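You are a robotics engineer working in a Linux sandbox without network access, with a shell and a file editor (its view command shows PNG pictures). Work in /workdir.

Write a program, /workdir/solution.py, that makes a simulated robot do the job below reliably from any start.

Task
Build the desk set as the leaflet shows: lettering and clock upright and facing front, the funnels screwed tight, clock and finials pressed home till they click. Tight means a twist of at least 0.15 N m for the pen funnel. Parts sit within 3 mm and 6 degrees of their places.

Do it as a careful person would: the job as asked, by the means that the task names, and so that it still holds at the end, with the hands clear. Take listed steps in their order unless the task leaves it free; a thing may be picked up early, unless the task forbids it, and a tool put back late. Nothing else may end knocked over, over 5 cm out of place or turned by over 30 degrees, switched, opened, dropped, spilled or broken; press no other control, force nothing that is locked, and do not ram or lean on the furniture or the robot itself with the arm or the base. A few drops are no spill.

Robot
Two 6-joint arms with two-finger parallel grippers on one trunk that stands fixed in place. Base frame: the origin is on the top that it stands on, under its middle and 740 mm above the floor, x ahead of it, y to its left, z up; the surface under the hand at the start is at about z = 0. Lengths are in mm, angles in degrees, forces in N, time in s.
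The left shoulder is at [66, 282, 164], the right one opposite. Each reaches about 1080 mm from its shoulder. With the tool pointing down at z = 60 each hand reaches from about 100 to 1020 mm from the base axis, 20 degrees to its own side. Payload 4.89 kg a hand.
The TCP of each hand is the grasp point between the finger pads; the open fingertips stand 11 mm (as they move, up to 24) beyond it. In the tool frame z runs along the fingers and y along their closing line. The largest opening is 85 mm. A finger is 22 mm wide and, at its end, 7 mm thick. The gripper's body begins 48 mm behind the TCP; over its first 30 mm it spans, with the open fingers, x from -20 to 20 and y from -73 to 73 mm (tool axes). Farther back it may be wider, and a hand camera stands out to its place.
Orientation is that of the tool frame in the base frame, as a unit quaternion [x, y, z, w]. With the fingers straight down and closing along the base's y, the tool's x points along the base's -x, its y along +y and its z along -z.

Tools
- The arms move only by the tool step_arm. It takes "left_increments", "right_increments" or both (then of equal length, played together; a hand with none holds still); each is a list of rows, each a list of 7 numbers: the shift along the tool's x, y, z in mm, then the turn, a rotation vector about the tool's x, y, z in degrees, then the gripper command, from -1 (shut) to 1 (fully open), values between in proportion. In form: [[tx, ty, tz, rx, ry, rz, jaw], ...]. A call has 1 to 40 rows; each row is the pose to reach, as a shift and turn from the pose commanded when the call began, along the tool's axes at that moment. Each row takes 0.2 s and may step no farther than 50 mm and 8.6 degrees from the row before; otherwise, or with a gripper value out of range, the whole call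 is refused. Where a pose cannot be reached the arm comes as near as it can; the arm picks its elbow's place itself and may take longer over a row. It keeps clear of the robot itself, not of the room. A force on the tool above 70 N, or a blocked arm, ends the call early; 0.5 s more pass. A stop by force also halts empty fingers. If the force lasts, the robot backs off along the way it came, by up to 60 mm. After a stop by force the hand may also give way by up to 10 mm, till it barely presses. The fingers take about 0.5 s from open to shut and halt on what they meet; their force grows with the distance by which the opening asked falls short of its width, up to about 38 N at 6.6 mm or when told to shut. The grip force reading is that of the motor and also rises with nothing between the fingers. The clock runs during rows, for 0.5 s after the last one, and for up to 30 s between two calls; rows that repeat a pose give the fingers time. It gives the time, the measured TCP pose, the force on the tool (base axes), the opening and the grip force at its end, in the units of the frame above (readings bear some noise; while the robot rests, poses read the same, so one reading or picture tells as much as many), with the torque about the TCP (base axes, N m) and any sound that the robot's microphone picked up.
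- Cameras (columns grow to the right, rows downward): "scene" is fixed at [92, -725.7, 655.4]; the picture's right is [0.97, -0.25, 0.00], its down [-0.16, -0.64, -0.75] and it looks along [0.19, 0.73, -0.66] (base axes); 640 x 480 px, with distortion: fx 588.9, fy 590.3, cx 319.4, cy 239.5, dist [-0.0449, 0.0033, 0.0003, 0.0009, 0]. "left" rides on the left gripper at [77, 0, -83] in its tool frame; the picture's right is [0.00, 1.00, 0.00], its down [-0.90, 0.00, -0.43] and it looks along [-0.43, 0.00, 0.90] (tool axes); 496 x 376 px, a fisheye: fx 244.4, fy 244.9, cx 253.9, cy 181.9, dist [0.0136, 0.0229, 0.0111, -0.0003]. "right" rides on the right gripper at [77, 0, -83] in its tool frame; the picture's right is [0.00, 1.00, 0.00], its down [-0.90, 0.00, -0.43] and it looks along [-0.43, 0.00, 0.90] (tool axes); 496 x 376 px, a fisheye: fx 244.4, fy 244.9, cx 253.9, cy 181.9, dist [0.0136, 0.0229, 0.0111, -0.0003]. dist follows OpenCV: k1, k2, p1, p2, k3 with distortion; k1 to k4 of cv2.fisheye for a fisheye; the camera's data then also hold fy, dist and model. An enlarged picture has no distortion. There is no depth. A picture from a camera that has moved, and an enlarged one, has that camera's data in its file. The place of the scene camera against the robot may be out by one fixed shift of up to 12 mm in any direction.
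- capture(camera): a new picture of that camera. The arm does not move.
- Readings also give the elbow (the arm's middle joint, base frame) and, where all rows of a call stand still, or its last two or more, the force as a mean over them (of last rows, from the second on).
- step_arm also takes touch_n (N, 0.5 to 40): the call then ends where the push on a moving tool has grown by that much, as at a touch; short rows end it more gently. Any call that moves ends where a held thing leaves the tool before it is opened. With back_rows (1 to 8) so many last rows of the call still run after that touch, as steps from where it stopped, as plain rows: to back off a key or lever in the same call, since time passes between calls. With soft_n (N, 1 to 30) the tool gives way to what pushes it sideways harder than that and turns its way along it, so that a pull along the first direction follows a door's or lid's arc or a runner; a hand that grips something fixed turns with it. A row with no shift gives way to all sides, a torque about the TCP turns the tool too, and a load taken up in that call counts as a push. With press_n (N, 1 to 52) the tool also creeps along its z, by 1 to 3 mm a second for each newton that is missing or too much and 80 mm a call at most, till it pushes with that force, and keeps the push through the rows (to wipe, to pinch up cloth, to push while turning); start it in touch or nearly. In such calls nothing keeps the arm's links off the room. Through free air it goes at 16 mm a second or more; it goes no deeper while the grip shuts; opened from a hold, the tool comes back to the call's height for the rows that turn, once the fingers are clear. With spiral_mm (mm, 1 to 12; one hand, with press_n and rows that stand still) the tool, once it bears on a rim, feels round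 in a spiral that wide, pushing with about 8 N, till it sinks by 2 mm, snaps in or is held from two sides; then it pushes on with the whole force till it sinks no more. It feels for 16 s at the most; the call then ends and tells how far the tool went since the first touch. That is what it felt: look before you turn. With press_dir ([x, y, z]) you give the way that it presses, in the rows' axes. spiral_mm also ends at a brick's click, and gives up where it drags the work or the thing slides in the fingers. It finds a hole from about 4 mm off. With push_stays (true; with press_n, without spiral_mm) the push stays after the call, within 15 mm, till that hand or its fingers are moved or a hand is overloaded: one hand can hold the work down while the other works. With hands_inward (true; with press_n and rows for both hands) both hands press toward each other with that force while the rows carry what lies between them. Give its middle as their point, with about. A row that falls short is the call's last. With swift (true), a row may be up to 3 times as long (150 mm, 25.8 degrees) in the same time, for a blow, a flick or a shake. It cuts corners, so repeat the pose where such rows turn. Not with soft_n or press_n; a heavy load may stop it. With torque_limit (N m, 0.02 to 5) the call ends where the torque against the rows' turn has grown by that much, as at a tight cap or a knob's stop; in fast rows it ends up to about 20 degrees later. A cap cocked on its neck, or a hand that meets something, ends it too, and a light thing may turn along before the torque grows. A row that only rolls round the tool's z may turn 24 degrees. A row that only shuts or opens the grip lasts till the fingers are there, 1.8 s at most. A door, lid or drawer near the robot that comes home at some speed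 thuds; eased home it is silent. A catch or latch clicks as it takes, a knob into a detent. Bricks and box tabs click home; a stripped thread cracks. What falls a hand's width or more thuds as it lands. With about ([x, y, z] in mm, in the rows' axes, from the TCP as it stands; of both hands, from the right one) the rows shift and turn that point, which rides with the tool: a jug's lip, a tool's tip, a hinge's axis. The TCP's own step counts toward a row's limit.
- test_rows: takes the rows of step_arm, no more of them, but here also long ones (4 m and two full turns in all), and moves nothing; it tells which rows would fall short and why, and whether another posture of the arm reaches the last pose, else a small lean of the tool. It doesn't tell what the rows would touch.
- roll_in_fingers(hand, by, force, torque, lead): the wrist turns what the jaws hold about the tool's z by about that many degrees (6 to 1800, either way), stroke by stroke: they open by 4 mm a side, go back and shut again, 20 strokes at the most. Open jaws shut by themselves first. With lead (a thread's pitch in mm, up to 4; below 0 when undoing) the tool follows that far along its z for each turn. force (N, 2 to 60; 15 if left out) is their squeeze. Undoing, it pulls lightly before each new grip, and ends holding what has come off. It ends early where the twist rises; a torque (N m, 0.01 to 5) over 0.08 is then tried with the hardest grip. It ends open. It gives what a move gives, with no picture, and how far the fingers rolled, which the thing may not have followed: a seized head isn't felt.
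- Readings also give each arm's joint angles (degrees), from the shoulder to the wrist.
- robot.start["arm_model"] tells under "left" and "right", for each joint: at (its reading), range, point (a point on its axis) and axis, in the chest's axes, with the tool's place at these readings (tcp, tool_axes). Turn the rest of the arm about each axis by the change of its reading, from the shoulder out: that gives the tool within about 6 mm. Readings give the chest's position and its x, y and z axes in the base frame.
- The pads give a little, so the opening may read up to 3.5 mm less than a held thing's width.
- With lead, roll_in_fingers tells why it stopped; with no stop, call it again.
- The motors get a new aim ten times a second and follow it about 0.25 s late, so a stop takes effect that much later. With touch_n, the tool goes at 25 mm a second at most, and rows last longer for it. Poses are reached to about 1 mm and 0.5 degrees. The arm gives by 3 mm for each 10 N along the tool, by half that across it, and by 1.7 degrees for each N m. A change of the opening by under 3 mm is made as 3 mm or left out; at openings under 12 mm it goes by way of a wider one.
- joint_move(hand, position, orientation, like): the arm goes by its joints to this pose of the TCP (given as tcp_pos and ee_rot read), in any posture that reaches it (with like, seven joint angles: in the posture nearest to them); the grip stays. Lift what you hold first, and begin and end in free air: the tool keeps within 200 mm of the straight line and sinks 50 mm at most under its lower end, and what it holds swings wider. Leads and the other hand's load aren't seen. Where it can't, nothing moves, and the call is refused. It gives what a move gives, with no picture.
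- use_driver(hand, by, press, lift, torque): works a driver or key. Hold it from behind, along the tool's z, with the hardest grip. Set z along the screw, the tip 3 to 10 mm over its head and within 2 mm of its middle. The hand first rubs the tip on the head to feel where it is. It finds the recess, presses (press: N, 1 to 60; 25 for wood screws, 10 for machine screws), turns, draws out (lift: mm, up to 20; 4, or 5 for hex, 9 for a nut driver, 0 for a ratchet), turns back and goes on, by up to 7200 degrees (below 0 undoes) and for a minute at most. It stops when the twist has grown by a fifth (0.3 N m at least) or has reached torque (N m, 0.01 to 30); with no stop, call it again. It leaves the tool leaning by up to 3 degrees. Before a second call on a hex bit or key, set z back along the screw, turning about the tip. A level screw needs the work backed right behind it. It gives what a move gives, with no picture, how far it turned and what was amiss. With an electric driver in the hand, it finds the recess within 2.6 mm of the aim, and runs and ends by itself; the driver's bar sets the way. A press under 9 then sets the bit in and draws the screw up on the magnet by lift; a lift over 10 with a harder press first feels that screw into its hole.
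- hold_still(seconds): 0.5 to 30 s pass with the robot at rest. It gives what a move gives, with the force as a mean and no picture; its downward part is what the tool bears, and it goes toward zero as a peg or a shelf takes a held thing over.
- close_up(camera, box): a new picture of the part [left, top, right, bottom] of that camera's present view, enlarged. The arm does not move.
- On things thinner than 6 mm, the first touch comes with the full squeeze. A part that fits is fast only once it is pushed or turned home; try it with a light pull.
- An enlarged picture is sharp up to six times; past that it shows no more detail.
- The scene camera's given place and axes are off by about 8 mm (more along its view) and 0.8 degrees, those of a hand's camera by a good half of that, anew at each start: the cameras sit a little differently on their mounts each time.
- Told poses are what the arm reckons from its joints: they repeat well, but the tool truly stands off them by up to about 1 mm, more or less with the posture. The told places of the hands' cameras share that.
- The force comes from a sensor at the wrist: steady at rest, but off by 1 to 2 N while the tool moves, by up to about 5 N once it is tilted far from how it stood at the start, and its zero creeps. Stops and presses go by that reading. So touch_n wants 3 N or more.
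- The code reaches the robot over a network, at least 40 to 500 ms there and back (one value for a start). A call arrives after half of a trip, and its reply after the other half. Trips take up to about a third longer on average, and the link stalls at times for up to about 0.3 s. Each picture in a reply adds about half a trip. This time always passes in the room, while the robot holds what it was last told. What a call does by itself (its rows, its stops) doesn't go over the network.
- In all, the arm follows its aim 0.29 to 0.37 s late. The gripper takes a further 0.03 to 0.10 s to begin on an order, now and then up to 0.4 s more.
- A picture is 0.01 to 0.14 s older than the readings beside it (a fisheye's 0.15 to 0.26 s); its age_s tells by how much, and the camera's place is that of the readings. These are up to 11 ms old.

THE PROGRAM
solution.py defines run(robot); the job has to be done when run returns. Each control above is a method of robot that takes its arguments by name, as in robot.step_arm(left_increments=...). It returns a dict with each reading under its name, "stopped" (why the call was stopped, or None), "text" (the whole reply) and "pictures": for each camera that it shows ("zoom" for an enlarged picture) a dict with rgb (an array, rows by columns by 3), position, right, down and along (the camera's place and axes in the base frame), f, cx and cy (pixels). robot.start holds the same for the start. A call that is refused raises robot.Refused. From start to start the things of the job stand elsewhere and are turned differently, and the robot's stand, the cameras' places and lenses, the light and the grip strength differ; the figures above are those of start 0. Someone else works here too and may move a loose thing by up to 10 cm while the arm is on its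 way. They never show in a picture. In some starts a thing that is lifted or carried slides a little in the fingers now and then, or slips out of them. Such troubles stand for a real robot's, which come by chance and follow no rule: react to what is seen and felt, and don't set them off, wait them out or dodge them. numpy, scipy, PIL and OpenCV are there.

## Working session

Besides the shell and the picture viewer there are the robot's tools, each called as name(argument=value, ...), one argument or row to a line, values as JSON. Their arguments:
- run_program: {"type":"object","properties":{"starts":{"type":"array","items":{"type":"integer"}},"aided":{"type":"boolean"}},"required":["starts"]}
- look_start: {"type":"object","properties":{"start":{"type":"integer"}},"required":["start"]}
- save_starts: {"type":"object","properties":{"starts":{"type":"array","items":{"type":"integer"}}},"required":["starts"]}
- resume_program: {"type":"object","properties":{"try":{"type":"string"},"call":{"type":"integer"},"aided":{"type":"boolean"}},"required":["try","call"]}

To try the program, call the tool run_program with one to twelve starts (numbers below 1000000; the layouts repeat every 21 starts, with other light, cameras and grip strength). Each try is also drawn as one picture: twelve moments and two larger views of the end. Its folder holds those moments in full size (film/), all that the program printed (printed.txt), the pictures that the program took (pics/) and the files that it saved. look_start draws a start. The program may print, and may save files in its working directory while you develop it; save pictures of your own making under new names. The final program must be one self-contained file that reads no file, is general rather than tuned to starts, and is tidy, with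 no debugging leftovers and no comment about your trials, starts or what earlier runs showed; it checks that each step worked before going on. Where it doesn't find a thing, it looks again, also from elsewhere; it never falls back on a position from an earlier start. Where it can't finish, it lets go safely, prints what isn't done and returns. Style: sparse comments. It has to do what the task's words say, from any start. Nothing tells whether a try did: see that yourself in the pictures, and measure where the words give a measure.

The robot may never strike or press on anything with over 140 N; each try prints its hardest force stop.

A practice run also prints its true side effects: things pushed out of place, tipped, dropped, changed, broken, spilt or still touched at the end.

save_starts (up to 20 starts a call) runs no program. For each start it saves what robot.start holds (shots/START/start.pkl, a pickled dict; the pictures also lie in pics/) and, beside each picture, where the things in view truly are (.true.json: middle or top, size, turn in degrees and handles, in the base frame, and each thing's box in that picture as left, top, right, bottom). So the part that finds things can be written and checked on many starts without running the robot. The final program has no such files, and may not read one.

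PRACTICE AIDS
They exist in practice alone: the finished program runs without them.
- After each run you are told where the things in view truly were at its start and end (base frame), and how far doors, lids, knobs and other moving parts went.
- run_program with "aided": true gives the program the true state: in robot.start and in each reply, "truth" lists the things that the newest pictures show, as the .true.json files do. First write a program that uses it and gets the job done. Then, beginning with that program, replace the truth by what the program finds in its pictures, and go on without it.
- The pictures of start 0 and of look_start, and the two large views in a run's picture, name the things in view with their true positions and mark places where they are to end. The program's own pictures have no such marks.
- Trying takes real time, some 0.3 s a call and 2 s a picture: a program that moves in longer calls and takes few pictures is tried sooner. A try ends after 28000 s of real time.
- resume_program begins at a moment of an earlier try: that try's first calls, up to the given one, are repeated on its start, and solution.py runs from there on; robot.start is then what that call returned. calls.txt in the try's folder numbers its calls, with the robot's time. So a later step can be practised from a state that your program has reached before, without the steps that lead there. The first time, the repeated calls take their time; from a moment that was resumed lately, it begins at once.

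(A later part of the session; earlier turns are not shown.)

```bash
cd /workdir; wc -l dev/p*.py; cat dev/build.sh dev/resume.sh; cat dev/p0_dbg.py dev/p1_core.py dev/p2_arm.py
```

```text
   44 dev/p0_dbg.py
   88 dev/p1_core.py
  213 dev/p2_arm.py
  102 dev/p3_view.py
  205 dev/p4_kinds.py
  217 dev/p4_sight.py
  224 dev/p4_tfind.py
  170 dev/p5_space.py
  219 dev/p6_plan.py
  405 dev/p7_work.py
 1887 total
#!/bin/bash
# -f: final build without the debugging lines
cd /workdir/dev
if [ "$1" = "-f" ]; then cat p[1-9]_*.py | grep -v '# dbg$' > ../solution.py; else cat p[0-9]_*.py "$@" > ../solution.py; fi
python3 -c "import ast;ast.parse(open('/workdir/solution.py').read())"
#!/bin/bash
# resume.sh RUN CALL [experiment file]: builds solution.py with that checkpoint's state
cd /workdir; dev/build.sh $3 $4
python3 - "$1" "$2" <<'PY'
import sys,pickle,glob,base64,zlib
D=pickle.load(open(glob.glob(f'/workdir/runs/{sys.argv[1]}*')[0]+'/x.pkl','rb'))
k=[k for k in D if k.startswith(f'ckpt {sys.argv[2]} ')][-1]
open('/workdir/solution.py','a').write(f"\nimport zlib  # dbg\nRESUME = pickle.loads(zlib.decompress(base64.b64decode({base64.b64encode(zlib.compress(pickle.dumps(D[k])))!r})))  # dbg\n")
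print(k)
PY
import pickle, time, base64, types  # dbg
import numpy as np  # dbg
np.set_printoptions(precision=2, suppress=True, linewidth=200)  # dbg
SAVED, CLOCKS, CALLS, RESUME, TRUTH = {}, [], [0], None, {}  # dbg
STEPS, STOP = [], None  # dbg
def log(*a): print('%4.0f' % CLOCKS[-1] if CLOCKS else '', *a)  # dbg
def keep(v, name, things=()):  # dbg
    import cv2  # dbg
    SAVED['%03d %s' % (sum('tool' in d for d in SAVED.values()), name)] = dict(png=cv2.imencode('.png', v.rgb)[1], f=v.f, centre=v.centre, tool=v.tool, width=v.width, name=v.hand.name, lens=v.hand.lens, white=v.hand.white,  # dbg
        things=[(t.kind.name, t.pose_in(v).copy(), t.sunk, t.holder is v.hand) for t in things])  # dbg
class Counted:  # dbg
    def __init__(self, robot):  # dbg
        self.robot, self.Refused, self.start = robot, robot.Refused, dict(robot.start)  # dbg
        if RESUME:  # dbg
            self.start.update(RESUME['start']); CALLS[0] = RESUME['call']  # dbg
    def __getattr__(self, name):  # dbg
        def call(**kw):  # dbg
            r = getattr(self.robot, name)(**kw); CALLS[0] += 1  # dbg
            if r.get('truth'): TRUTH['last'] = r['truth']  # dbg
            return r  # dbg
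        return call  # dbg
def mark(cell, steps, name, **more):  # dbg
    ts = cell.things  # dbg
    at = lambda t: next((k for k, u in enumerate(ts) if u is t), None)  # dbg
    s = cell.robot.start  # dbg
    SAVED['ckpt %d %s' % (CALLS[0], name)] = dict(call=CALLS[0], more=more, fixed=list(cell.fixed), base=at(cell.base),  # dbg
        start=dict(arm_model=s['arm_model'], pictures={n: {**s['pictures'][n], 'rgb': s['pictures'][n]['rgb'] * 0} for n in ('left', 'right')}),  # dbg
        things=[(t.kind.name, t.T.copy(), t.sunk, at(t.seat), t.settled) for t in ts], steps=[(at(p.thing), p.done) for p in steps],  # dbg
        hands=[(h.lens, h.white, list(h.mounts), h.asked, h.held and (at(h.held.thing), h.held.pose, h.held.width)) for h in cell.hands])  # dbg
    log('ckpt', CALLS[0], name)  # dbg
def restore(cell, steps):  # dbg
    R = RESUME  # dbg
    kinds = {k.name: k for k in globals().values() if isinstance(k, Kind)}  # dbg
    ts = cell.things = [Thing(kinds[n], T, sunk) for n, T, sunk, _, _ in R['things']]  # dbg
    get = lambda k: None if k is None else ts[k]  # dbg
    for t, (*_, seat, settled) in zip(ts, R['things']): t.seat, t.settled = get(seat), settled  # dbg
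    for p, (k, done) in zip(steps, R['steps']): p.thing, p.done = get(k), done  # dbg
    cell.base, cell.fixed = get(R['base']), R['fixed']  # dbg
    for h, (h.lens, h.white, h.mounts, h.asked, held) in zip(cell.hands, R['hands']):  # dbg
        if held: h.held = Load(ts[held[0]], *held[1:]); ts[held[0]].holder = h  # dbg
    return R['more']  # dbg
def truths(*words):  # dbg
    for t in TRUTH.get('last', ()):  # dbg
        if any(w in t['name'] for w in words): log('    true', t['name'], t['centre'], 'yaw', t['yaw'], 'tilt', t['tilt'])  # dbg
"""Builds the desk set in the leaflet's order with two arms, guided by the hand cameras."""
import itertools

import cv2
import numpy as np
from scipy.optimize import least_squares
from scipy.spatial.transform import Rotation

X, Y, Z = np.eye(3)


class Trouble(Exception):
    """A step did not work; the caller may try it again."""


# ---------------------------------------------------------------- frames

def frame(p=(0, 0, 0), R=np.eye(3)):
    T = np.eye(4)
    T[:3, :3], T[:3, 3] = R, p
    return T


def shift(x=0.0, y=0.0, z=0.0):
    return frame((x, y, z))


def turn(axis, degrees):
    return frame(R=cv2.Rodrigues(np.asarray(axis, float) * np.radians(degrees))[0])


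def inv(T):
    return frame(-T[:3, :3].T @ T[:3, 3], T[:3, :3].T)


def apply(T, points):
    return np.asarray(points, float) @ T[:3, :3].T + T[:3, 3]


def unit(v):
    return v / (np.linalg.norm(v, axis=-1, keepdims=True) + 1e-12)


def rotvec(R):
    return np.degrees(Rotation.from_matrix(R[:3, :3]).as_rotvec())


def twist(v):
    """The frame with shift v[:3] and rotation vector v[3:] (degrees)."""
    return frame(v[:3], turn(v[3:], 1)[:3, :3])


def untwist(T):
    return np.r_[T[:3, 3], rotvec(T)]


def moved(T, v):
    return frame(T[:3, 3] + v, T[:3, :3])


def yaw_of(T):
    return np.degrees(np.arctan2(T[1, 0], T[0, 0]))


def angle_between(a, b):
    return np.degrees(np.arccos(np.clip(unit(a) @ unit(b), -1, 1)))


def wrap(degrees, period=360):
    return (degrees + period / 2) % period - period / 2


def heading(degrees):
    return np.array([np.cos(np.radians(degrees)), np.sin(np.radians(degrees)), 0])


def upright(p, yaw=0.0):
    return frame(p) @ turn(Z, yaw)


DOWN = turn(Y, 180)


def line(A, B, step=45.0, degrees=7.5):
    """Poses from A (left out) to B, no farther apart than the given steps."""
    v = untwist(inv(A) @ B)
    n = int(np.ceil(max(np.linalg.norm(v[:3]) / step, np.linalg.norm(v[3:]) / degrees, 1)))
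    return [A @ twist(v * k / n) for k in range(1, n + 1)]


# ---------------------------------------------------------------- arm model

OPEN = 85.0
JOINT_RANGE = np.array([[-165, 165], [-90, 107], [12, 161], [-61, 268], [12, 165], [-172, 172]], float)
LENS = frame((76.7, 0, -82.9), np.c_[[0, 1, 0], [-0.9027, 0, -0.4302], [-0.4302, 0, 0.9027]])
LENS[:3, :3] = Rotation.from_matrix(LENS[:3, :3]).as_matrix()


def tip(width):
    """How far the fingertips stand beyond the TCP at this opening."""
    return np.sqrt(57.15 ** 2 - (width / 2 - 5.7) ** 2) - 32.7


def beads(a, b, radius, n):
    return np.c_[np.linspace(a, b, n), np.full(n, radius)]


def finger_beads(width):
    """Spheres that fill both fingers and their links, in the tool frame."""
    y, t = width / 2, tip(width)
    knuckle = np.array([0, y + 22.5 + 31 * (1 - width / OPEN) * (1 - 0.1 * width / OPEN) - 4, t - 95 + 6 * (1 - width / OPEN)])
    side = [beads((x, y + 3.6, t - 3.6), (x, y + 3.6, t - 35), 3.6, 8) for x in (-7.4, 0, 7.4)]
    side += [beads((x, y + 1, t - 1.4), (x, y + 4, t - 1.4), 1.0, 2) for x in (-8.6, 8.6)]
    side += [beads((0, y + 5.5, t - 12), (0, y + 6, t - 36), 5.5, 5)]
    for x in (-7, 7):
        side += [beads((x, y + 8, t - 45), (x, y + 25, t - 50), 7.5, 3),
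                 beads((x, y + 25, t - 50), knuckle + (x, 0, 0), 7.5, 6),
                 beads((x * 1.8, y + 6, t - 47), (x * 1.8, 13, -77), 7, 6)]
    side = np.vstack(side)
    return np.vstack([side, side * [1, -1, 1, 1]])


PALM = np.vstack([beads((0, 0, -66), (0, 0, -66), 20, 1), beads((0, -26, -84), (0, 26, -84), 22, 4),
                  beads((0, 0, -118), (0, 0, -150), 43, 3), beads((-41, 0, -90), (-41, 0, -108), 20, 2),
                  beads((82, -3, -96), (82, 3, -96), 22, 2), beads((45, 0, -118), (66, 0, -108), 13, 3)])


def link_beads():
    """Spheres round the arm as weights on its foot, elbow, wrist and four axes, with their radii."""
    foot, elbow, wrist, up, n, a, z = np.eye(7)
    w = wrist + 134 * n
    upper = [beads(foot - 160 * up, foot - 160 * up, 77, 1), beads(foot - 110 * up, foot + 10 * up, 62, 4),
             beads(foot + 50 * n, foot + 155 * n, 63, 4), beads(foot + 138 * n, elbow + 138 * n, 53, 12)]
    fore = [beads(elbow + 150 * n, elbow + 10 * n, 62, 4), beads(elbow + 7 * n, wrist + 7 * n, 44, 12)]
    hand = [beads(wrist - 10 * n, w, 45, 5), beads(w - 25 * a, w + 100 * a, 45, 5),
            beads(w + 100 * a - 25 * z, w + 100 * a + 90 * z, 44, 5)]
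    return np.vstack(upper + fore + hand)


LINKS = link_beads()
UPPER, FORE, WRIST = slice(0, 21), slice(21, 37), slice(37, 52)


def dot(a, b):
    return np.sum(a * b, axis=-1, keepdims=True)


def level_axes(q1):
    return (np.concatenate(v, -1) for v in ([np.cos(q1), np.sin(q1), 0 * q1], [-np.sin(q1), np.cos(q1), 0 * q1]))


class Arm:
    """Kinematics of one arm, for single poses or stacks; the left arm is the right one's mirror image."""

    def __init__(self, foot):
        self.foot = np.array([foot[0], -abs(foot[1]), 164.0])
        self.mirror = np.array([1, -np.sign(foot[1]), 1.0])

    def chain(self, q):
        q1, q2, q3, q4, q5, q6 = np.split(np.radians(q), 6, axis=-1)
        u, n = level_axes(q1)
        elbow = self.foot + 425 * (np.sin(q2) * u + np.cos(q2) * Z)
        wrist = elbow + 392 * (np.sin(q2 + q3) * u + np.cos(q2 + q3) * Z)
        pitch = q2 + q3 - q4
        a = np.cos(pitch) * u - np.sin(pitch) * Z
        z = -np.sin(q5) * (np.cos(pitch) * Z + np.sin(pitch) * u) + np.cos(q5) * n
        x = -a * np.cos(q6) - np.cross(z, a) * np.sin(q6)
        return np.stack([self.foot + 0 * n, elbow, wrist, Z + 0 * n, n, a, z, x], -2) * self.mirror

    def pose(self, q):
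        _, _, wrist, _, n, a, z, x = np.moveaxis(self.chain(q), -2, 0)
        T = np.zeros(x.shape[:-1] + (4, 4))
        T[..., :3, :], T[..., 3, 3] = np.stack([x, np.cross(z, x), z, wrist + 134 * n + 100 * a + 242 * z], -1), 1
        return T

    def joints(self, T):
        """The elbow-up joint angles for tool poses; NaN where they are out of range."""
        x, z = T[..., :3, 0] * self.mirror, T[..., :3, 2] * self.mirror
        w = T[..., :3, 3] * self.mirror - 242 * z - self.foot
        reach = np.maximum(np.hypot(w[..., :1], w[..., 1:2]), 135)
        q1 = np.arctan2(w[..., 1:2], w[..., :1]) - np.arcsin(134 / reach)
        u, n = level_axes(q1)
        a = unit(np.cross(z, n))
        r, h = dot(w - 100 * a, u), dot(w - 100 * a, Z)
        bend = np.clip((r * r + h * h - 425 ** 2 - 392 ** 2) / (2 * 425 * 392), -1, 1)
        q3 = np.arccos(bend)
        q2 = np.arctan2(r, h) - np.arctan2(392 * np.sin(q3), 425 + 392 * bend)
        q = np.degrees(np.concatenate([q1, q2, q3, q2 + q3 - np.arctan2(-dot(a, Z), dot(a, u)),
                                       np.arccos(np.clip(dot(z, n), -1, 1)),
                                       np.arctan2(-dot(x, np.cross(z, a)), -dot(x, a))], -1))
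        q[..., 0], q[..., 3] = wrap(q[..., 0]), wrap(q[..., 3] - 103) + 103
        fine = np.all((q >= JOINT_RANGE[:, 0]) & (q <= JOINT_RANGE[:, 1]), axis=-1, keepdims=True) & (reach > 150)
        return np.where(fine, q, np.nan)

    def links(self, q):
        return with_radii(LINKS[:, :7] @ self.chain(q)[..., :7, :], LINKS[:, 7])


def with_radii(centres, radii):
    return np.concatenate([centres, np.broadcast_to(radii[:, None], centres.shape[:-1] + (1,))], -1)


def carried(T, spheres):
    return with_radii(spheres[:, :3] @ np.swapaxes(T[..., :3, :3], -1, -2) + T[..., None, :3, 3], spheres[:, 3])


def gap_between(a, b):
    """The least distance between two sets of spheres, or between each pair of two stacks of sets."""
    p, q = a[..., :3], np.swapaxes(b[..., :3], -1, -2)
    d = np.sqrt(np.abs(dot(p, p) + np.sum(q * q, axis=-2, keepdims=True) - 2 * p @ q))
    return (d - a[..., 3:] - b[..., None, :, 3]).min((-1, -2))


def block(low, high, T=np.eye(4)):
    low, high = np.array(low, float), np.array(high, float)
    return T @ frame((low + high) / 2), (high - low) / 2


def rod(radius, low, high, x=0.0, y=0.0):
    return shift(x, y, (low + high) / 2), np.array([radius, (high - low) / 2])


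def block_gap(blocks, spheres, far=60.0):
    """The least distance, up to far, from blocks and rods to a set of spheres or to each set of a stack."""
    flat = spheres.reshape(-1, 4)
    centres, least = np.ascontiguousarray(flat[:, :3].T), np.full(len(flat), far)
    low, high = (flat[:, :3] - flat[:, 3:]).min(0) - far, (flat[:, :3] + flat[:, 3:]).max(0) + far
    for T, half in blocks:
        extent = np.abs(T[:3, :3]) @ half[[0, -2, -1]]
        if np.all((T[:3, 3] + extent > low) & (T[:3, 3] - extent < high)):
            d = np.abs(T[:3, :3].T @ (centres - T[:3, 3:]))
            d = (d if len(half) == 3 else np.array([np.hypot(d[0], d[1]), d[2]])) - half[:, None]
            distance = np.sqrt((np.maximum(d, 0) ** 2).sum(0)) + np.minimum(d.max(0), 0)
            least = np.minimum(least, distance - flat[:, 3])
    return least.reshape(spheres.shape[:-1]).min(-1)


TRUNK = [block((-50, -50, 0), (50, 50, 92)), block((-130, -28, 85), (68, 28, 114)),
         block((-26, -26, 0), (26, 26, 1100), shift(z=100) @ turn(Y, -15))]
TABLE = block((-2000, -2000, -500), (2000, 2000, 0))


class Hand:
    """One arm's controls and readings."""

    def __init__(self, robot, name):
        self.robot, self.name = robot, name
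        self.arm = Arm(robot.start['arm_model'][name]['point'][0])
        self.optics = robot.start['pictures'][name]
        self.reply, self.sounds = robot.start, ''
        self.lens, self.mounts, self.white = LENS.copy(), [], None
        self.asked, self.held = OPEN, None

    def read(self, what):
        return np.array(self.reply[f'{self.name}_{what}'], float)

    @property
    def T(self):
        return frame(self.read('tcp_pos'), Rotation.from_quat(self.read('ee_rot')).as_matrix())

    @property
    def width(self):
        return float(self.read('gripper_width'))

    @property
    def q(self):
        return np.delete(self.read('joint angles'), 2)

    def rows(self, poses, width):
        jaw, here = float(np.clip(width / 42.5 - 1, -1, 1)), inv(self.T)
        return {f'{self.name}_increments': [[*map(float, untwist(here @ P)), jaw] for P in poses]}

    def note(self, reply):
        self.reply = reply
        CLOCKS.append(reply['t'])  # dbg
        for k in set(reply) - set(self.robot.start) - {'stopped'}:  # dbg
            if not any(w in k for w in ('joints allow', 'mean force', 'stopped in row')): log('    reply', k, str(reply[k])[:150])  # dbg
        self.sounds += ' '.join(str(v) for k, v in reply.items() if 'sound' in k or 'hear' in k)
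        return reply['stopped'] or next((k for k in reply if 'out of reach' in k), None)

    def play(self, poses, width=None, **options):
        """Runs through the poses; returns why it stopped early, or None."""
        self.asked = self.asked if width is None else width
        poses = poses if options else poses + poses[-1:] * 2
        while poses:
            poses = [P for A, B in zip([self.T, *poses], poses) for P in line(A, B, 48.0, 7.6)]
            n, here = 1, inv(self.T)
            while n < min(40, len(poses)) and np.linalg.norm(rotvec(here @ poses[n])) < 95:
                n += 1
            why = self.note(self.robot.step_arm(**self.rows(poses[:n], self.asked), **options))
            if why:
                return why
            poses = poses[n:]
        return None

    def move(self, goal, width=None, step=44.0, **options):
        return self.play(line(self.T, goal, step), width, **options)

    def jaws(self, width):
        self.play([self.T], width)
        return self.width
```

```bash
cd /workdir; cat dev/p7_work.py; cat dev/x7.py dev/xlib2.py
```

```text
# ---------------------------------------------------------------- looking round

SURVEY = [((440, 260, 340), 0), ((330, 40, 340), 0), ((190, 150, 340), 10)]
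WIDER_SURVEY = [((480, 440, 380), 0), ((470, 60, 380), -10), ((300, 300, 360), 15), ((210, 40, 380), 25)]
TILES = [(20, 15, 220, 215), (153, 15, 353, 215), (285, 15, 485, 215)]
FINE = (3, 2, 1.2, 0.8, 0.6)


def extent(thing, margin, T=None):
    return apply(thing.T if T is None else T, cuboid(thing.kind.low - margin, thing.kind.high + margin))


def tour(cell, stops):
    views = []
    for hand, side in zip(cell.hands, (1, -1)):
        taken = []
        for (x, y, z), tilt in stops:
            try:
                cell.travel(hand, shift(x, side * y, z) @ turn(Y, tilt) @ DOWN, OPEN)
            except Trouble:
                continue
            taken += [snap(hand, box=box) for box in TILES]
        if hand.white is None and taken:
            hand.white = table_colour(taken)
        views += taken
    return views


def vantage(cell, hand, point, tool, aside, rise=60):
    """Takes the hand, turned as near to this tool pose as it can be, to see the point from so far aside of straight on."""
    options = sorted(itertools.product((0, 35, 80, 130), (0, 25, -25, 55, -55, 90, -90, 135, -135, 180), (0, 20, -20)),
                     key=lambda o: o[0] + abs(o[1]) + 6 * abs(o[2]))
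    poses = np.array([frame(point) @ turn(Z, yaw) @ frame(R=tool[:3, :3]) @ turn(Y, lean) @ shift(aside - 77, 0, -rise - more)
                      for more, yaw, lean in options])
    width, load = (hand.held.width, hand.held.beads()) if hand.held else (OPEN, None)
    slack = cell.space(hand).slack(poses, width, load)
    for pose in poses[slack > 6][:3]:
        try:
            return cell.travel(hand, pose, None if hand.held else OPEN)
        except Trouble:
            continue
    raise Trouble(f'the {hand.name} hand finds no place to look from')


def calibrate_lenses(cell):
    middle, area = apply(cell.base.T, (0, 0, TOP)), plate(0, 2, TOP, 64, 50)
    for hand in cell.hands:
        facing = np.degrees(np.arctan2(*(middle - hand.arm.foot * hand.arm.mirror)[1::-1]))
        views, space = [], cell.space(hand)
        shots = [(-130, 0, 0), (-45, 0, 60), (45, 0, -60), (130, 0, 0), (0, 20, 0), (0, -15, 0),
                 (-85, 0, 0), (85, 0, 0), (0, 0, 0), (-40, -20, 0), (40, -20, 0), (180, 0, 0), (180, 20, 0)]
        for k, (yaw, tilt, side) in enumerate(shots):
            R = turn(Z, facing + yaw) @ turn(Y, tilt) @ DOWN
            ray = apply(R, (-0.15, side / 250, 1))
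            pose = moved(R, middle + ray * 260 / ray[2] - apply(R, LENS[:3, 3]))
            if len(views) < 6 and space.slack(pose, OPEN) > 0:
                try:
                    cell.travel(hand, pose, OPEN)
                except Trouble:
                    continue
                views.append(snap(hand, apply(cell.base.T, area)))
        cell.base.T = calibrate(hand, cell.base, views)
        log('lens', hand.name, len(views), untwist(inv(LENS) @ hand.lens), cell.base.T[:3, 3], yaw_of(cell.base.T))  # dbg


def survey(cell, steps):
    """Finds the base, the stands and every part that is not fitted yet."""
    views = tour(cell, SURVEY)
    for stops in (WIDER_SURVEY, None):
        base = find_base(views)
        if base:
            first, before = cell.base is None, cell.base.T if cell.base else base.T
            cell.base = base
            if first:
                cell.things = [base]
                calibrate_lenses(cell)
            fitted = [step.thing for step in steps if step.thing]
            for thing in fitted:
                thing.T, thing.seat = base.T @ inv(before) @ thing.T, base
            wanted = [step.kind for step in steps if not step.thing]
            leaflet, things = find_leaflet(views, base), [base, *fitted]
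            for thing in find_stands(views):
                if thing.kind.fixture or thing.kind in wanted:
                    things.append(thing)
                    wanted = without(wanted, thing.kind)
            things += [leaflet] if leaflet else []
            for thing in find_parts(wanted, views, things):
                things.append(thing)
                wanted = without(wanted, thing.kind)
            orient_board(things)
            cell.things, cell.fixed = things, [] if leaflet else UNSEEN[1:]
            log('found', [(t.kind.name, *t.middle.round().astype(int).tolist()) for t in things], 'missing', [k.name for k in wanted])  # dbg
            if leaflet and not wanted:
                return
        if stops:
            views += tour(cell, stops)
    if not cell.base:
        raise Trouble('the base is nowhere to be seen')


def without(kinds, kind):
    return [k for i, k in enumerate(kinds) if k is not kind or kind in kinds[:i]]


class Lost(Trouble):
    """A thing is not where it was seen."""


def leeway(thing, settled):
    if thing.sunk > thing.T[2, 3]:
        lean = 3 if thing.kind is PEN else 0.7
        return 2, 2, 0.4, lean, lean, 2
    return (2, 2, 0.4, 0.2, 0.2, 4) if settled else (3, 3, 2, 6, 6, 10)


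def identify(thing, views, things):
    """Turns a part of symmetrical outline so that its marks match the views; returns whether that is certain."""
    thing.oriented = True
    if thing.kind is CLOCK:
        def red(T):
            spots = [(v, v.project(apply(T, [(0, 13, 17), (-1, 15.5, 17), (1, 15.5, 17)]))) for v in views if v.shows(thing.middle)]
            return max(cv2.remap(v.mask(RED), np.float32(uv[None]), None, cv2.INTER_LINEAR).mean() for v, uv in spots)

        thing.T = max((thing.T @ turn(Z, a) for a in range(0, 360, 3)), key=red)
        return red(thing.T) > 120
    if len(thing.kind.twins) < 2:
        return True
    if thing.kind is PILLAR:
        poses = [fit(Thing(PILLAR, thing.T, thing.sunk), [v], (1, 1, 0.1, 0.1, 0.1, 1), things, FINE)[0] for v in views]
        scores = [3 * sum(notch_seen(T @ twin, v) for T, v in zip(poses, views)) for twin in PILLAR.twins]
    else:
        scores = [marks_seen(thing, thing.T @ twin, views, things) for twin in thing.kind.twins]
    log('  marks', np.round(scores, 2))  # dbg
    thing.T = thing.T @ thing.kind.twins[int(np.argmax(scores))]
    second, best = sorted(scores)[-2:]
    return best - second > 1.0


def examine(cell, hand, thing, tool):
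    """Looks closely at a loose part and corrects its pose; returns the views."""
    kind, others = thing.kind, [t for t in cell.things if t is not thing]
    top = np.r_[thing.middle[:2], extent(thing, 0)[:, 2].max()]
    yaw = yaw_of(thing.T) + 90 if kind is SIGN else np.degrees(np.arctan2(-tool[0, 1], tool[1, 1]))
    views = []

    def look(turned, aside):
        vantage(cell, hand, top, turn(Z, yaw + turned) @ DOWN, aside)
        views.append(snap(hand, extent(thing, 12)))
        keep(views[-1], f'{kind.name}', [thing])  # dbg

    def worth(guess):
        guess.T, share = fit(guess, views, np.array(leeway(guess, False)) * (2, 2, 1, 1, 1, 1), others, (7, 5) + FINE)
        return share * (1 if kind is SIGN else min(1, 0.3 + agreement(guess, views))), guess

    look(0, 0)
    look(0, 77)
    guesses = [worth(Thing(kind, thing.T, thing.sunk))]
    if thing.sunk < 0 and (guesses[0][0] < 0.7 or kind.round and abs(thing.T[2, 2]) < 0.95):
        found = sorted(candidates(kind, views, others), key=lambda c: -c[0])[:3]
        guesses += [worth(guess) for _, guess in found if np.linalg.norm(guess.middle - thing.middle) < 25]
    score, guess = max(guesses, key=lambda g: g[0])
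    log('  examined', kind.name, hand.name, [round(g[0], 2) for g in guesses], guess.middle - thing.middle)  # dbg
    if score < 0.4:
        raise Lost(f'the {kind.name} is not where it was')
    thing.T = guess.T
    for turned in (180, 90, 270, None):
        if identify(thing, views, others) or turned is None or kind is PILLAR and abs(thing.T[2, 2]) < 0.5:
            break
        look(turned, 100)
    thing.settled = thing.sunk < 0 and settle(thing, others)
    thing.T, share = fit(thing, views, leeway(thing, thing.settled), others, FINE)
    log('  at', thing.middle, 'axis', thing.T[:3, 2], 'yaw %.1f' % yaw_of(thing.T), 'share %.2f' % share, thing.settled)  # dbg
    return views


# ---------------------------------------------------------------- taking and putting

def feel(hand, goal, touch=6.0, pace=2.0, fast=0.0):
    """Goes straight to the goal, the first mm of it faster, and stops at a touch; returns how much of the way is left."""
    way = goal[:3, 3] - hand.T[:3, 3]
    fast = np.clip(fast, 0, np.linalg.norm(way) - pace)
    middle = moved(goal, unit(way) * fast - way)
    why = hand.play((line(hand.T, middle, 5.0, 2) if fast > 0 else []) + line(middle, goal, pace, 2), touch_n=touch)
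    left = (goal[:3, 3] - hand.T[:3, 3]) @ unit(way)
    log('  feel', why, 'left %.2f' % left, 'off', untwist(inv(goal) @ hand.T), 'F', hand.read('force'), hand.sounds)  # dbg
    return left


def let_go(hand, width, back=RETREAT):
    if hand.held:
        thing = hand.held.thing
        thing.T, thing.holder, hand.held = hand.T @ hand.held.pose, None, None
    hand.jaws(min(width, OPEN))
    hand.move(hand.T @ shift(z=-back), step=15)


def take(cell, move, thing, views):
    hand, grip, kind = move.hand, move.grip, thing.kind
    points = apply(inv(grip.tool), kind.points)
    inside = tip(grip.width) - min(points[np.abs(points[:, 0]) < 30, 2], default=0)
    back = max(inside + 15, 40)
    cell.travel(hand, thing.T @ grip.tool @ shift(z=-back), grip.width + move.spare, [thing.T @ grip.tool])
    views = views + [snap(hand, extent(thing, 6))]
    keep(views[-1], f'{kind.name} pre', [thing])  # dbg
    if fit(thing, views[-1:], leeway(thing, thing.settled), cell.things, FINE)[1] < (0.2 if kind is SIGN else 0.35):
        raise Lost(f'the {kind.name} has moved')
    before = thing.T  # dbg
    thing.T, share = fit(thing, views, leeway(thing, thing.settled), cell.things, FINE)
    log('  pre-grasp', untwist(inv(before) @ thing.T), 'share %.2f' % share)  # dbg
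    goal = thing.T @ grip.tool
    hand.move(goal @ shift(z=-inside - 4), step=15)
    if feel(hand, goal, fast=inside - 2) > 1.5:
        hand.move(goal @ shift(z=-back), step=15)
        raise Trouble(f'a finger met something at the {kind.name}')
    width = hand.jaws(0)
    log('  width', width, hand.read('grasp_force'), 'F', hand.read('force'))  # dbg
    if not grip.width - 4.5 < width < grip.width + 2.5:
        let_go(hand, grip.width + move.spare, back)
        raise Lost(f'the fingers did not close on the {kind.name}')
    pose = inv(hand.T) @ thing.T
    hand.held, thing.holder = Load(thing, squared(pose, grip), grip.width), hand
    out = way_out(thing)
    why = hand.move(moved(hand.T, out), step=8)
    thing.sunk, thing.seat = -50.0, None
    if why:
        raise Trouble(f'lifting the {kind.name}: {why}')


def squared(pose, grip):
    """The part's pose in the hand once the pads have centred it and turned it parallel to them."""
    error = untwist(pose @ grip.tool)
    return twist(error * [1, 0, 1, 0, 1, 0]) @ inv(grip.tool)


def check_load(cell, hand, view, z_known=False):
    """Corrects the pose of the held part, which may have slid."""
    load, kind = hand.held, hand.held.thing.kind
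    thing, axes = load.thing, view.tool[:3, :3]
    thing.T = view.tool @ load.pose
    if kind is SIGN:
        return
    spread = (3, 0.2, 0.2, 0.5, 3, 0.5) if z_known else (0.4, 0.2, 3, 0.5, 3, 0.5)
    T, share = fit(thing, [view], spread, (), FINE, axes)
    if share < 0.6:
        T, share = max((T, share), fit(thing, [view], np.array(spread) * 3, (), WIDE + FINE, axes), key=lambda f: f[1])
    log('  load', np.r_[axes.T @ (apply(T, kind.middle) - thing.middle), rotvec(inv(view.tool) @ T @ inv(load.pose))], 'share %.2f' % share, hand.width)  # dbg
    if share < 0.3:
        raise Trouble(f'the {kind.name} is not held as it should be')
    thing.T, load.pose = T, inv(view.tool) @ T


def lay_down(cell, move, thing):
    hand = move.hand
    goal = move.rest @ inv(hand.held.pose)
    cell.travel(hand, moved(goal, STANDOFF * Z), None, [goal])
    view = snap(hand, np.vstack([extent(thing, 8, hand.T @ hand.held.pose), extent(thing, 0, move.rest)]))
    check_load(cell, hand, view)
    keep(view, f'{thing.kind.name} lay', [thing])  # dbg
    goal = move.rest @ inv(hand.held.pose)
    hand.move(moved(goal, 8 * Z), step=10)
    left = feel(hand, moved(goal, -0.6 * Z), 4.0)
    let_go(hand, move.grip.width + RELEASE)
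    thing.T = moved(thing.T, Z * (move.rest[2, 3] - thing.T[2, 3]))


def refit_seat(cell, place, views):
    """Corrects the pose of what the part goes into."""
    for seat in [host.thing for host in place.hosts] or [cell.base]:
        spread = (2, 2, 0.4, 0.05, 0.05, 0.5) if seat is cell.base else (1.5, 1.5, 0.4, 0.7, 0.7, 1.5)
        T, share = fit(seat, views, spread, cell.things, (5,) + FINE)
        log('  seat', seat.kind.name, untwist(inv(seat.T) @ T), 'share %.2f' % share)  # dbg
        if share < 0.35:
            raise Lost(f'the {seat.kind.name} is not where it was')
        if seat is cell.base:
            for thing in cell.things:
                thing.T = T @ inv(seat.T) @ thing.T if thing.seat is seat else thing.T
        seat.T = T


def bring(cell, move, thing, place):
    """Carries the part to just before its place and measures both; returns the tool pose that seats it, and the way in."""
    hand, way = move.hand, cell.base.T[:3, :3] @ place.way

    def seated():
        return place.goal(cell.base) @ move.spin @ inv(hand.held.pose)

    mouth = place.goal(cell.base)[:3, 3] - place.depth * way
    area = mouth + cuboid(*np.outer((-1, 1), (thing.kind.radius * 0.6 + 14,) * 2 + (12,)))
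    area = np.vstack([area] + [extent(host.thing, 3) for host in place.hosts])
    bottom = apply(hand.held.pose, thing.kind.points)[:, 2].max()
    vantage(cell, hand, mouth, seated(), 5, bottom + 35)
    views = [snap(hand, area)]
    keep(views[-1], f'{thing.kind.name} seat', cell.things)  # dbg
    refit_seat(cell, place, views)
    cell.travel(hand, moved(seated(), -way * place.standoff), None, [seated()])
    views.append(snap(hand, np.vstack([area, extent(thing, 5, hand.T @ hand.held.pose)])))
    check_load(cell, hand, views[-1])
    refit_seat(cell, place, views)
    keep(views[-1], f'{thing.kind.name} near', cell.things)  # dbg
    return seated(), way


def enter(hand, place, goal, way, beyond=0.7):
    """Slides the part in; returns how far it stays short of its seat."""
    for gap in (6, 3):
        hand.move(moved(goal, -way * (place.depth + gap)), step=8)
        log('  above', untwist(inv(moved(goal, -way * (place.depth + gap))) @ hand.T))  # dbg
    return feel(hand, moved(goal, way * beyond), 6.0, 1.5) - beyond


def verify(cell, hand, place):
    thing = place.thing
    view = snap(hand, extent(thing, 10))
    goal = place.goal(cell.base)
    thing.T, share = fit(thing, [view], (1, 1, 2, 2, 2, 3), cell.things, FINE)
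    keep(view, f'{thing.kind.name} done', cell.things)  # dbg
    log('  verify', thing.T[:3, 3] - goal[:3, 3], 'tilt %.1f' % angle_between(thing.T[:3, 2], goal[:3, 2]), 'share %.2f' % share)  # dbg


def pinch_clock(cell, place):
    case = place.hosts[0].thing
    tools = np.array([case.T @ shift(0, -4.75, 60) @ turn(Z, roll) @ turn(Y, tilt) @ DOWN @ shift(z=8 - tip(32))
                      for tilt in (0, 25, -25) for roll in (0, 180)])
    costs = [(cost + k // 2 * 5, hand, tool) for hand in cell.hands
             for k, (cost, tool) in enumerate(zip(effort(cell.space(hand, [case, place.thing]), tools, 32, 24, 50 * Z, APPROACH), tools))]
    cost, hand, tool = min(costs, key=lambda c: c[0] + 10 * (c[1].T[2, 3] > 300))
    cell.travel(hand, tool @ shift(z=-55), 56, [tool])
    view = snap(hand, extent(case, 15))
    keep(view, 'pinch', cell.things)  # dbg
    feel(hand, tool, pace=5)
    for width in (42, 38, 35, 32, 0):
        log('  pinch', hand.jaws(width), hand.read('grasp_force'), hand.read('force'), hand.sounds)  # dbg
    let_go(hand, 48, 50)
    return hand


def fit_part(cell, move, thing, place):
    hand, kind = move.hand, thing.kind
    mark(cell, STEPS, 'held ' + kind.name, hand=hand.name, grip=kind.grips.index(move.grip), spin=move.spin)  # dbg
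    goal, way = bring(cell, move, thing, place)
    mark(cell, STEPS, 'near ' + kind.name, hand=hand.name, grip=kind.grips.index(move.grip), spin=move.spin)  # dbg
    if STOP == kind.name: raise SystemExit  # dbg
    hand.sounds = ''
    short = enter(hand, place, goal, way, 0.7 if kind in (CLOCK, FINIAL, FUNNEL, ROSETTE) else 6)
    if kind is FINIAL:
        for n in (15, 30):
            why = hand.play([hand.T] * 6, press_n=n)
            log('  press', why, untwist(inv(goal) @ hand.T), hand.read('force'), hand.sounds, hand.reply['text'][-300:])  # dbg
    if kind is FUNNEL:
        why = hand.play([hand.T @ turn(Z, a) for a in range(5, 91, 5)], press_n=5)
        log('  start', why, untwist(inv(goal) @ hand.T), hand.read('force'), hand.read('wrist_torque'))  # dbg
        for _ in range(3):
            hand.note(cell.robot.roll_in_fingers(hand=hand.name, by=1800, force=30, torque=0.25, lead=1.0))
            log('  roll', untwist(inv(goal) @ hand.T), {k: v for k, v in hand.reply.items() if not k.startswith(('left_', 'right_', 'chest', 'text', 'truth'))})  # dbg
            if hand.reply['stopped']:
                break
    let_go(hand, move.grip.width + RELEASE)
    thing.sunk, thing.seat, place.thing = place.sunk, cell.base, thing
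    if kind is CLOCK:
        hand = pinch_clock(cell, place)
        thing.T = place.goal(cell.base)
    verify(cell, hand, place)


def step(cell, place):
    loose = [t for t in cell.things if t.kind is place.kind and t.seat is not cell.base]
    thing = None
    for _ in range(5):
        (cost, move), thing = min(((plan(cell, t, place), t) for t in ([thing] if thing else loose)), key=lambda p: p[0][0])
        views = []
        for _ in range(2):
            hand = move.hand if move else cell.hands[int(thing.middle[1] < 0)]
            if views and views[0].hand is hand:
                break
            views = examine(cell, hand, thing, thing.T @ move.grip.tool if move else DOWN)
            cost, move = plan(cell, thing, place, prefer=hand)
        if not move:
            raise Trouble(f'there is no way to take the {thing.kind.name}')
        log(place.kind.name, move.hand.name, 'cost %.0f' % cost, 'tilt %.0f' % angle_between(-move.grip.tool[:3, 2], Z), 'to', 'place' if move.rest is None else move.rest[:3, 3])  # dbg
        take(cell, move, thing, views)
        if move.rest is None:
            return fit_part(cell, move, thing, place)
        lay_down(cell, move, thing)


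def run(robot):
    robot = Counted(robot)  # dbg
    cell, steps = Cell(robot), places()
    STEPS[:] = steps  # dbg
    try:  # dbg
        if RESUME: more = restore(cell, steps)  # dbg
        if RESUME and 'experiment' in globals(): return experiment(cell, steps, more)  # dbg
        if not RESUME:  # dbg
            for hand in cell.hands:
                hand.move(moved(hand.T, Z * max(0, 340 - hand.T[2, 3])))
            survey(cell, steps)
        for place in steps:
            if place.thing: continue
            mark(cell, steps, place.kind.name)  # dbg
            step(cell, place)
    except SystemExit: pass  # dbg
    finally:  # dbg
        pickle.dump(SAVED, open('x.pkl', 'wb'))  # dbg
def together(cell, goals, step=0.6, **options):
    n = int(np.ceil(max(np.linalg.norm(g[:3, 3] - h.T[:3, 3]) for h, g in goals.items()) / step))
    rows = {}
    for h, g in goals.items():
        v = untwist(inv(h.T) @ g)
        rows.update(h.rows([h.T @ twist(v * min(k / n, 1)) for k in range(1, n + 3)], h.asked))
    reply = cell.robot.step_arm(**rows, **options)
    return [h.note(reply) for h in goals][0]

def experiment(cell, steps, more):
    hand, thing, place, move, goal, way = setup(cell, steps, more)
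    case, helper = place.hosts[0].thing, cell.other(hand)
    pose = hand.held.pose
    def state(text, why=None):
        R = inv(case.T)[:3, :3]
        off = R @ (apply(hand.T @ pose, (0, 0, 0)) - place.goal(cell.base)[:3, 3])
        log(text, str(why)[:60], 'clock off', off, 'F', R @ hand.read('force'), 'prop', R @ (helper.T - prop)[:3, 3], 'F', R @ helper.read('force'), hand.sounds)
        v = snap(hand, extent(case, 25)); keep(v, text, cell.things); truths('clock', 'base')
    found = props(cell, hand, case, [goal])[0]
    log(len(found), [round(c) for c, _ in found[:5]])
    for cost, prop in found[:5]:
        if cell.drive(helper, moved(prop, 3 * way + 30 * Z), 0): break
    log('prop', np.round(inv(case.T) @ prop, 2))
    log(helper.move(moved(prop, 3 * way), step=6, touch_n=5))
    for gap in (5, 2): hand.move(moved(goal, -way * (place.depth + gap)), step=8)
    state('before')
    mark(cell, steps, 'propped', prop=prop, **more)
    why = hand.play(line(hand.T, moved(goal, -way * 0.5), 1.0), soft_n=1, touch_n=8)
    state('in', why)
    why = helper.move(moved(prop, -3 * way), step=0.8, touch_n=4)
    state('backed', why)
    for k in range(9):
        why = together(cell, {hand: moved(hand.T, 1.5 * way), helper: moved(helper.T, -1.2 * way)})
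        state('squeeze', why)
        if hand.sounds or abs((hand.read('force')) @ way) > 36: break
def setup(cell, steps, more):
    hand = cell.hands[more['hand'] == 'right']; thing = hand.held.thing
    place = next(p for p in steps if not p.thing)
    move = Move(hand, thing.kind.grips[more['grip']], 9, more['spin'])
    return hand, thing, place, move, place.goal(cell.base) @ move.spin @ inv(hand.held.pose), cell.base.T[:3, :3] @ place.way
def show(hand, goal, text, why=None):
    extra = {k: v for k, v in hand.reply.items() if not k.startswith(('left', 'right', 'chest', 'text', 'truth', 'pictures', 'stopped')) and k != 't'}
    log(text, str(why)[:150], 'off', untwist(inv(goal) @ hand.T), 'F', hand.read('force'), 'M', hand.read('wrist_torque'), 'w', hand.width, extra)
```

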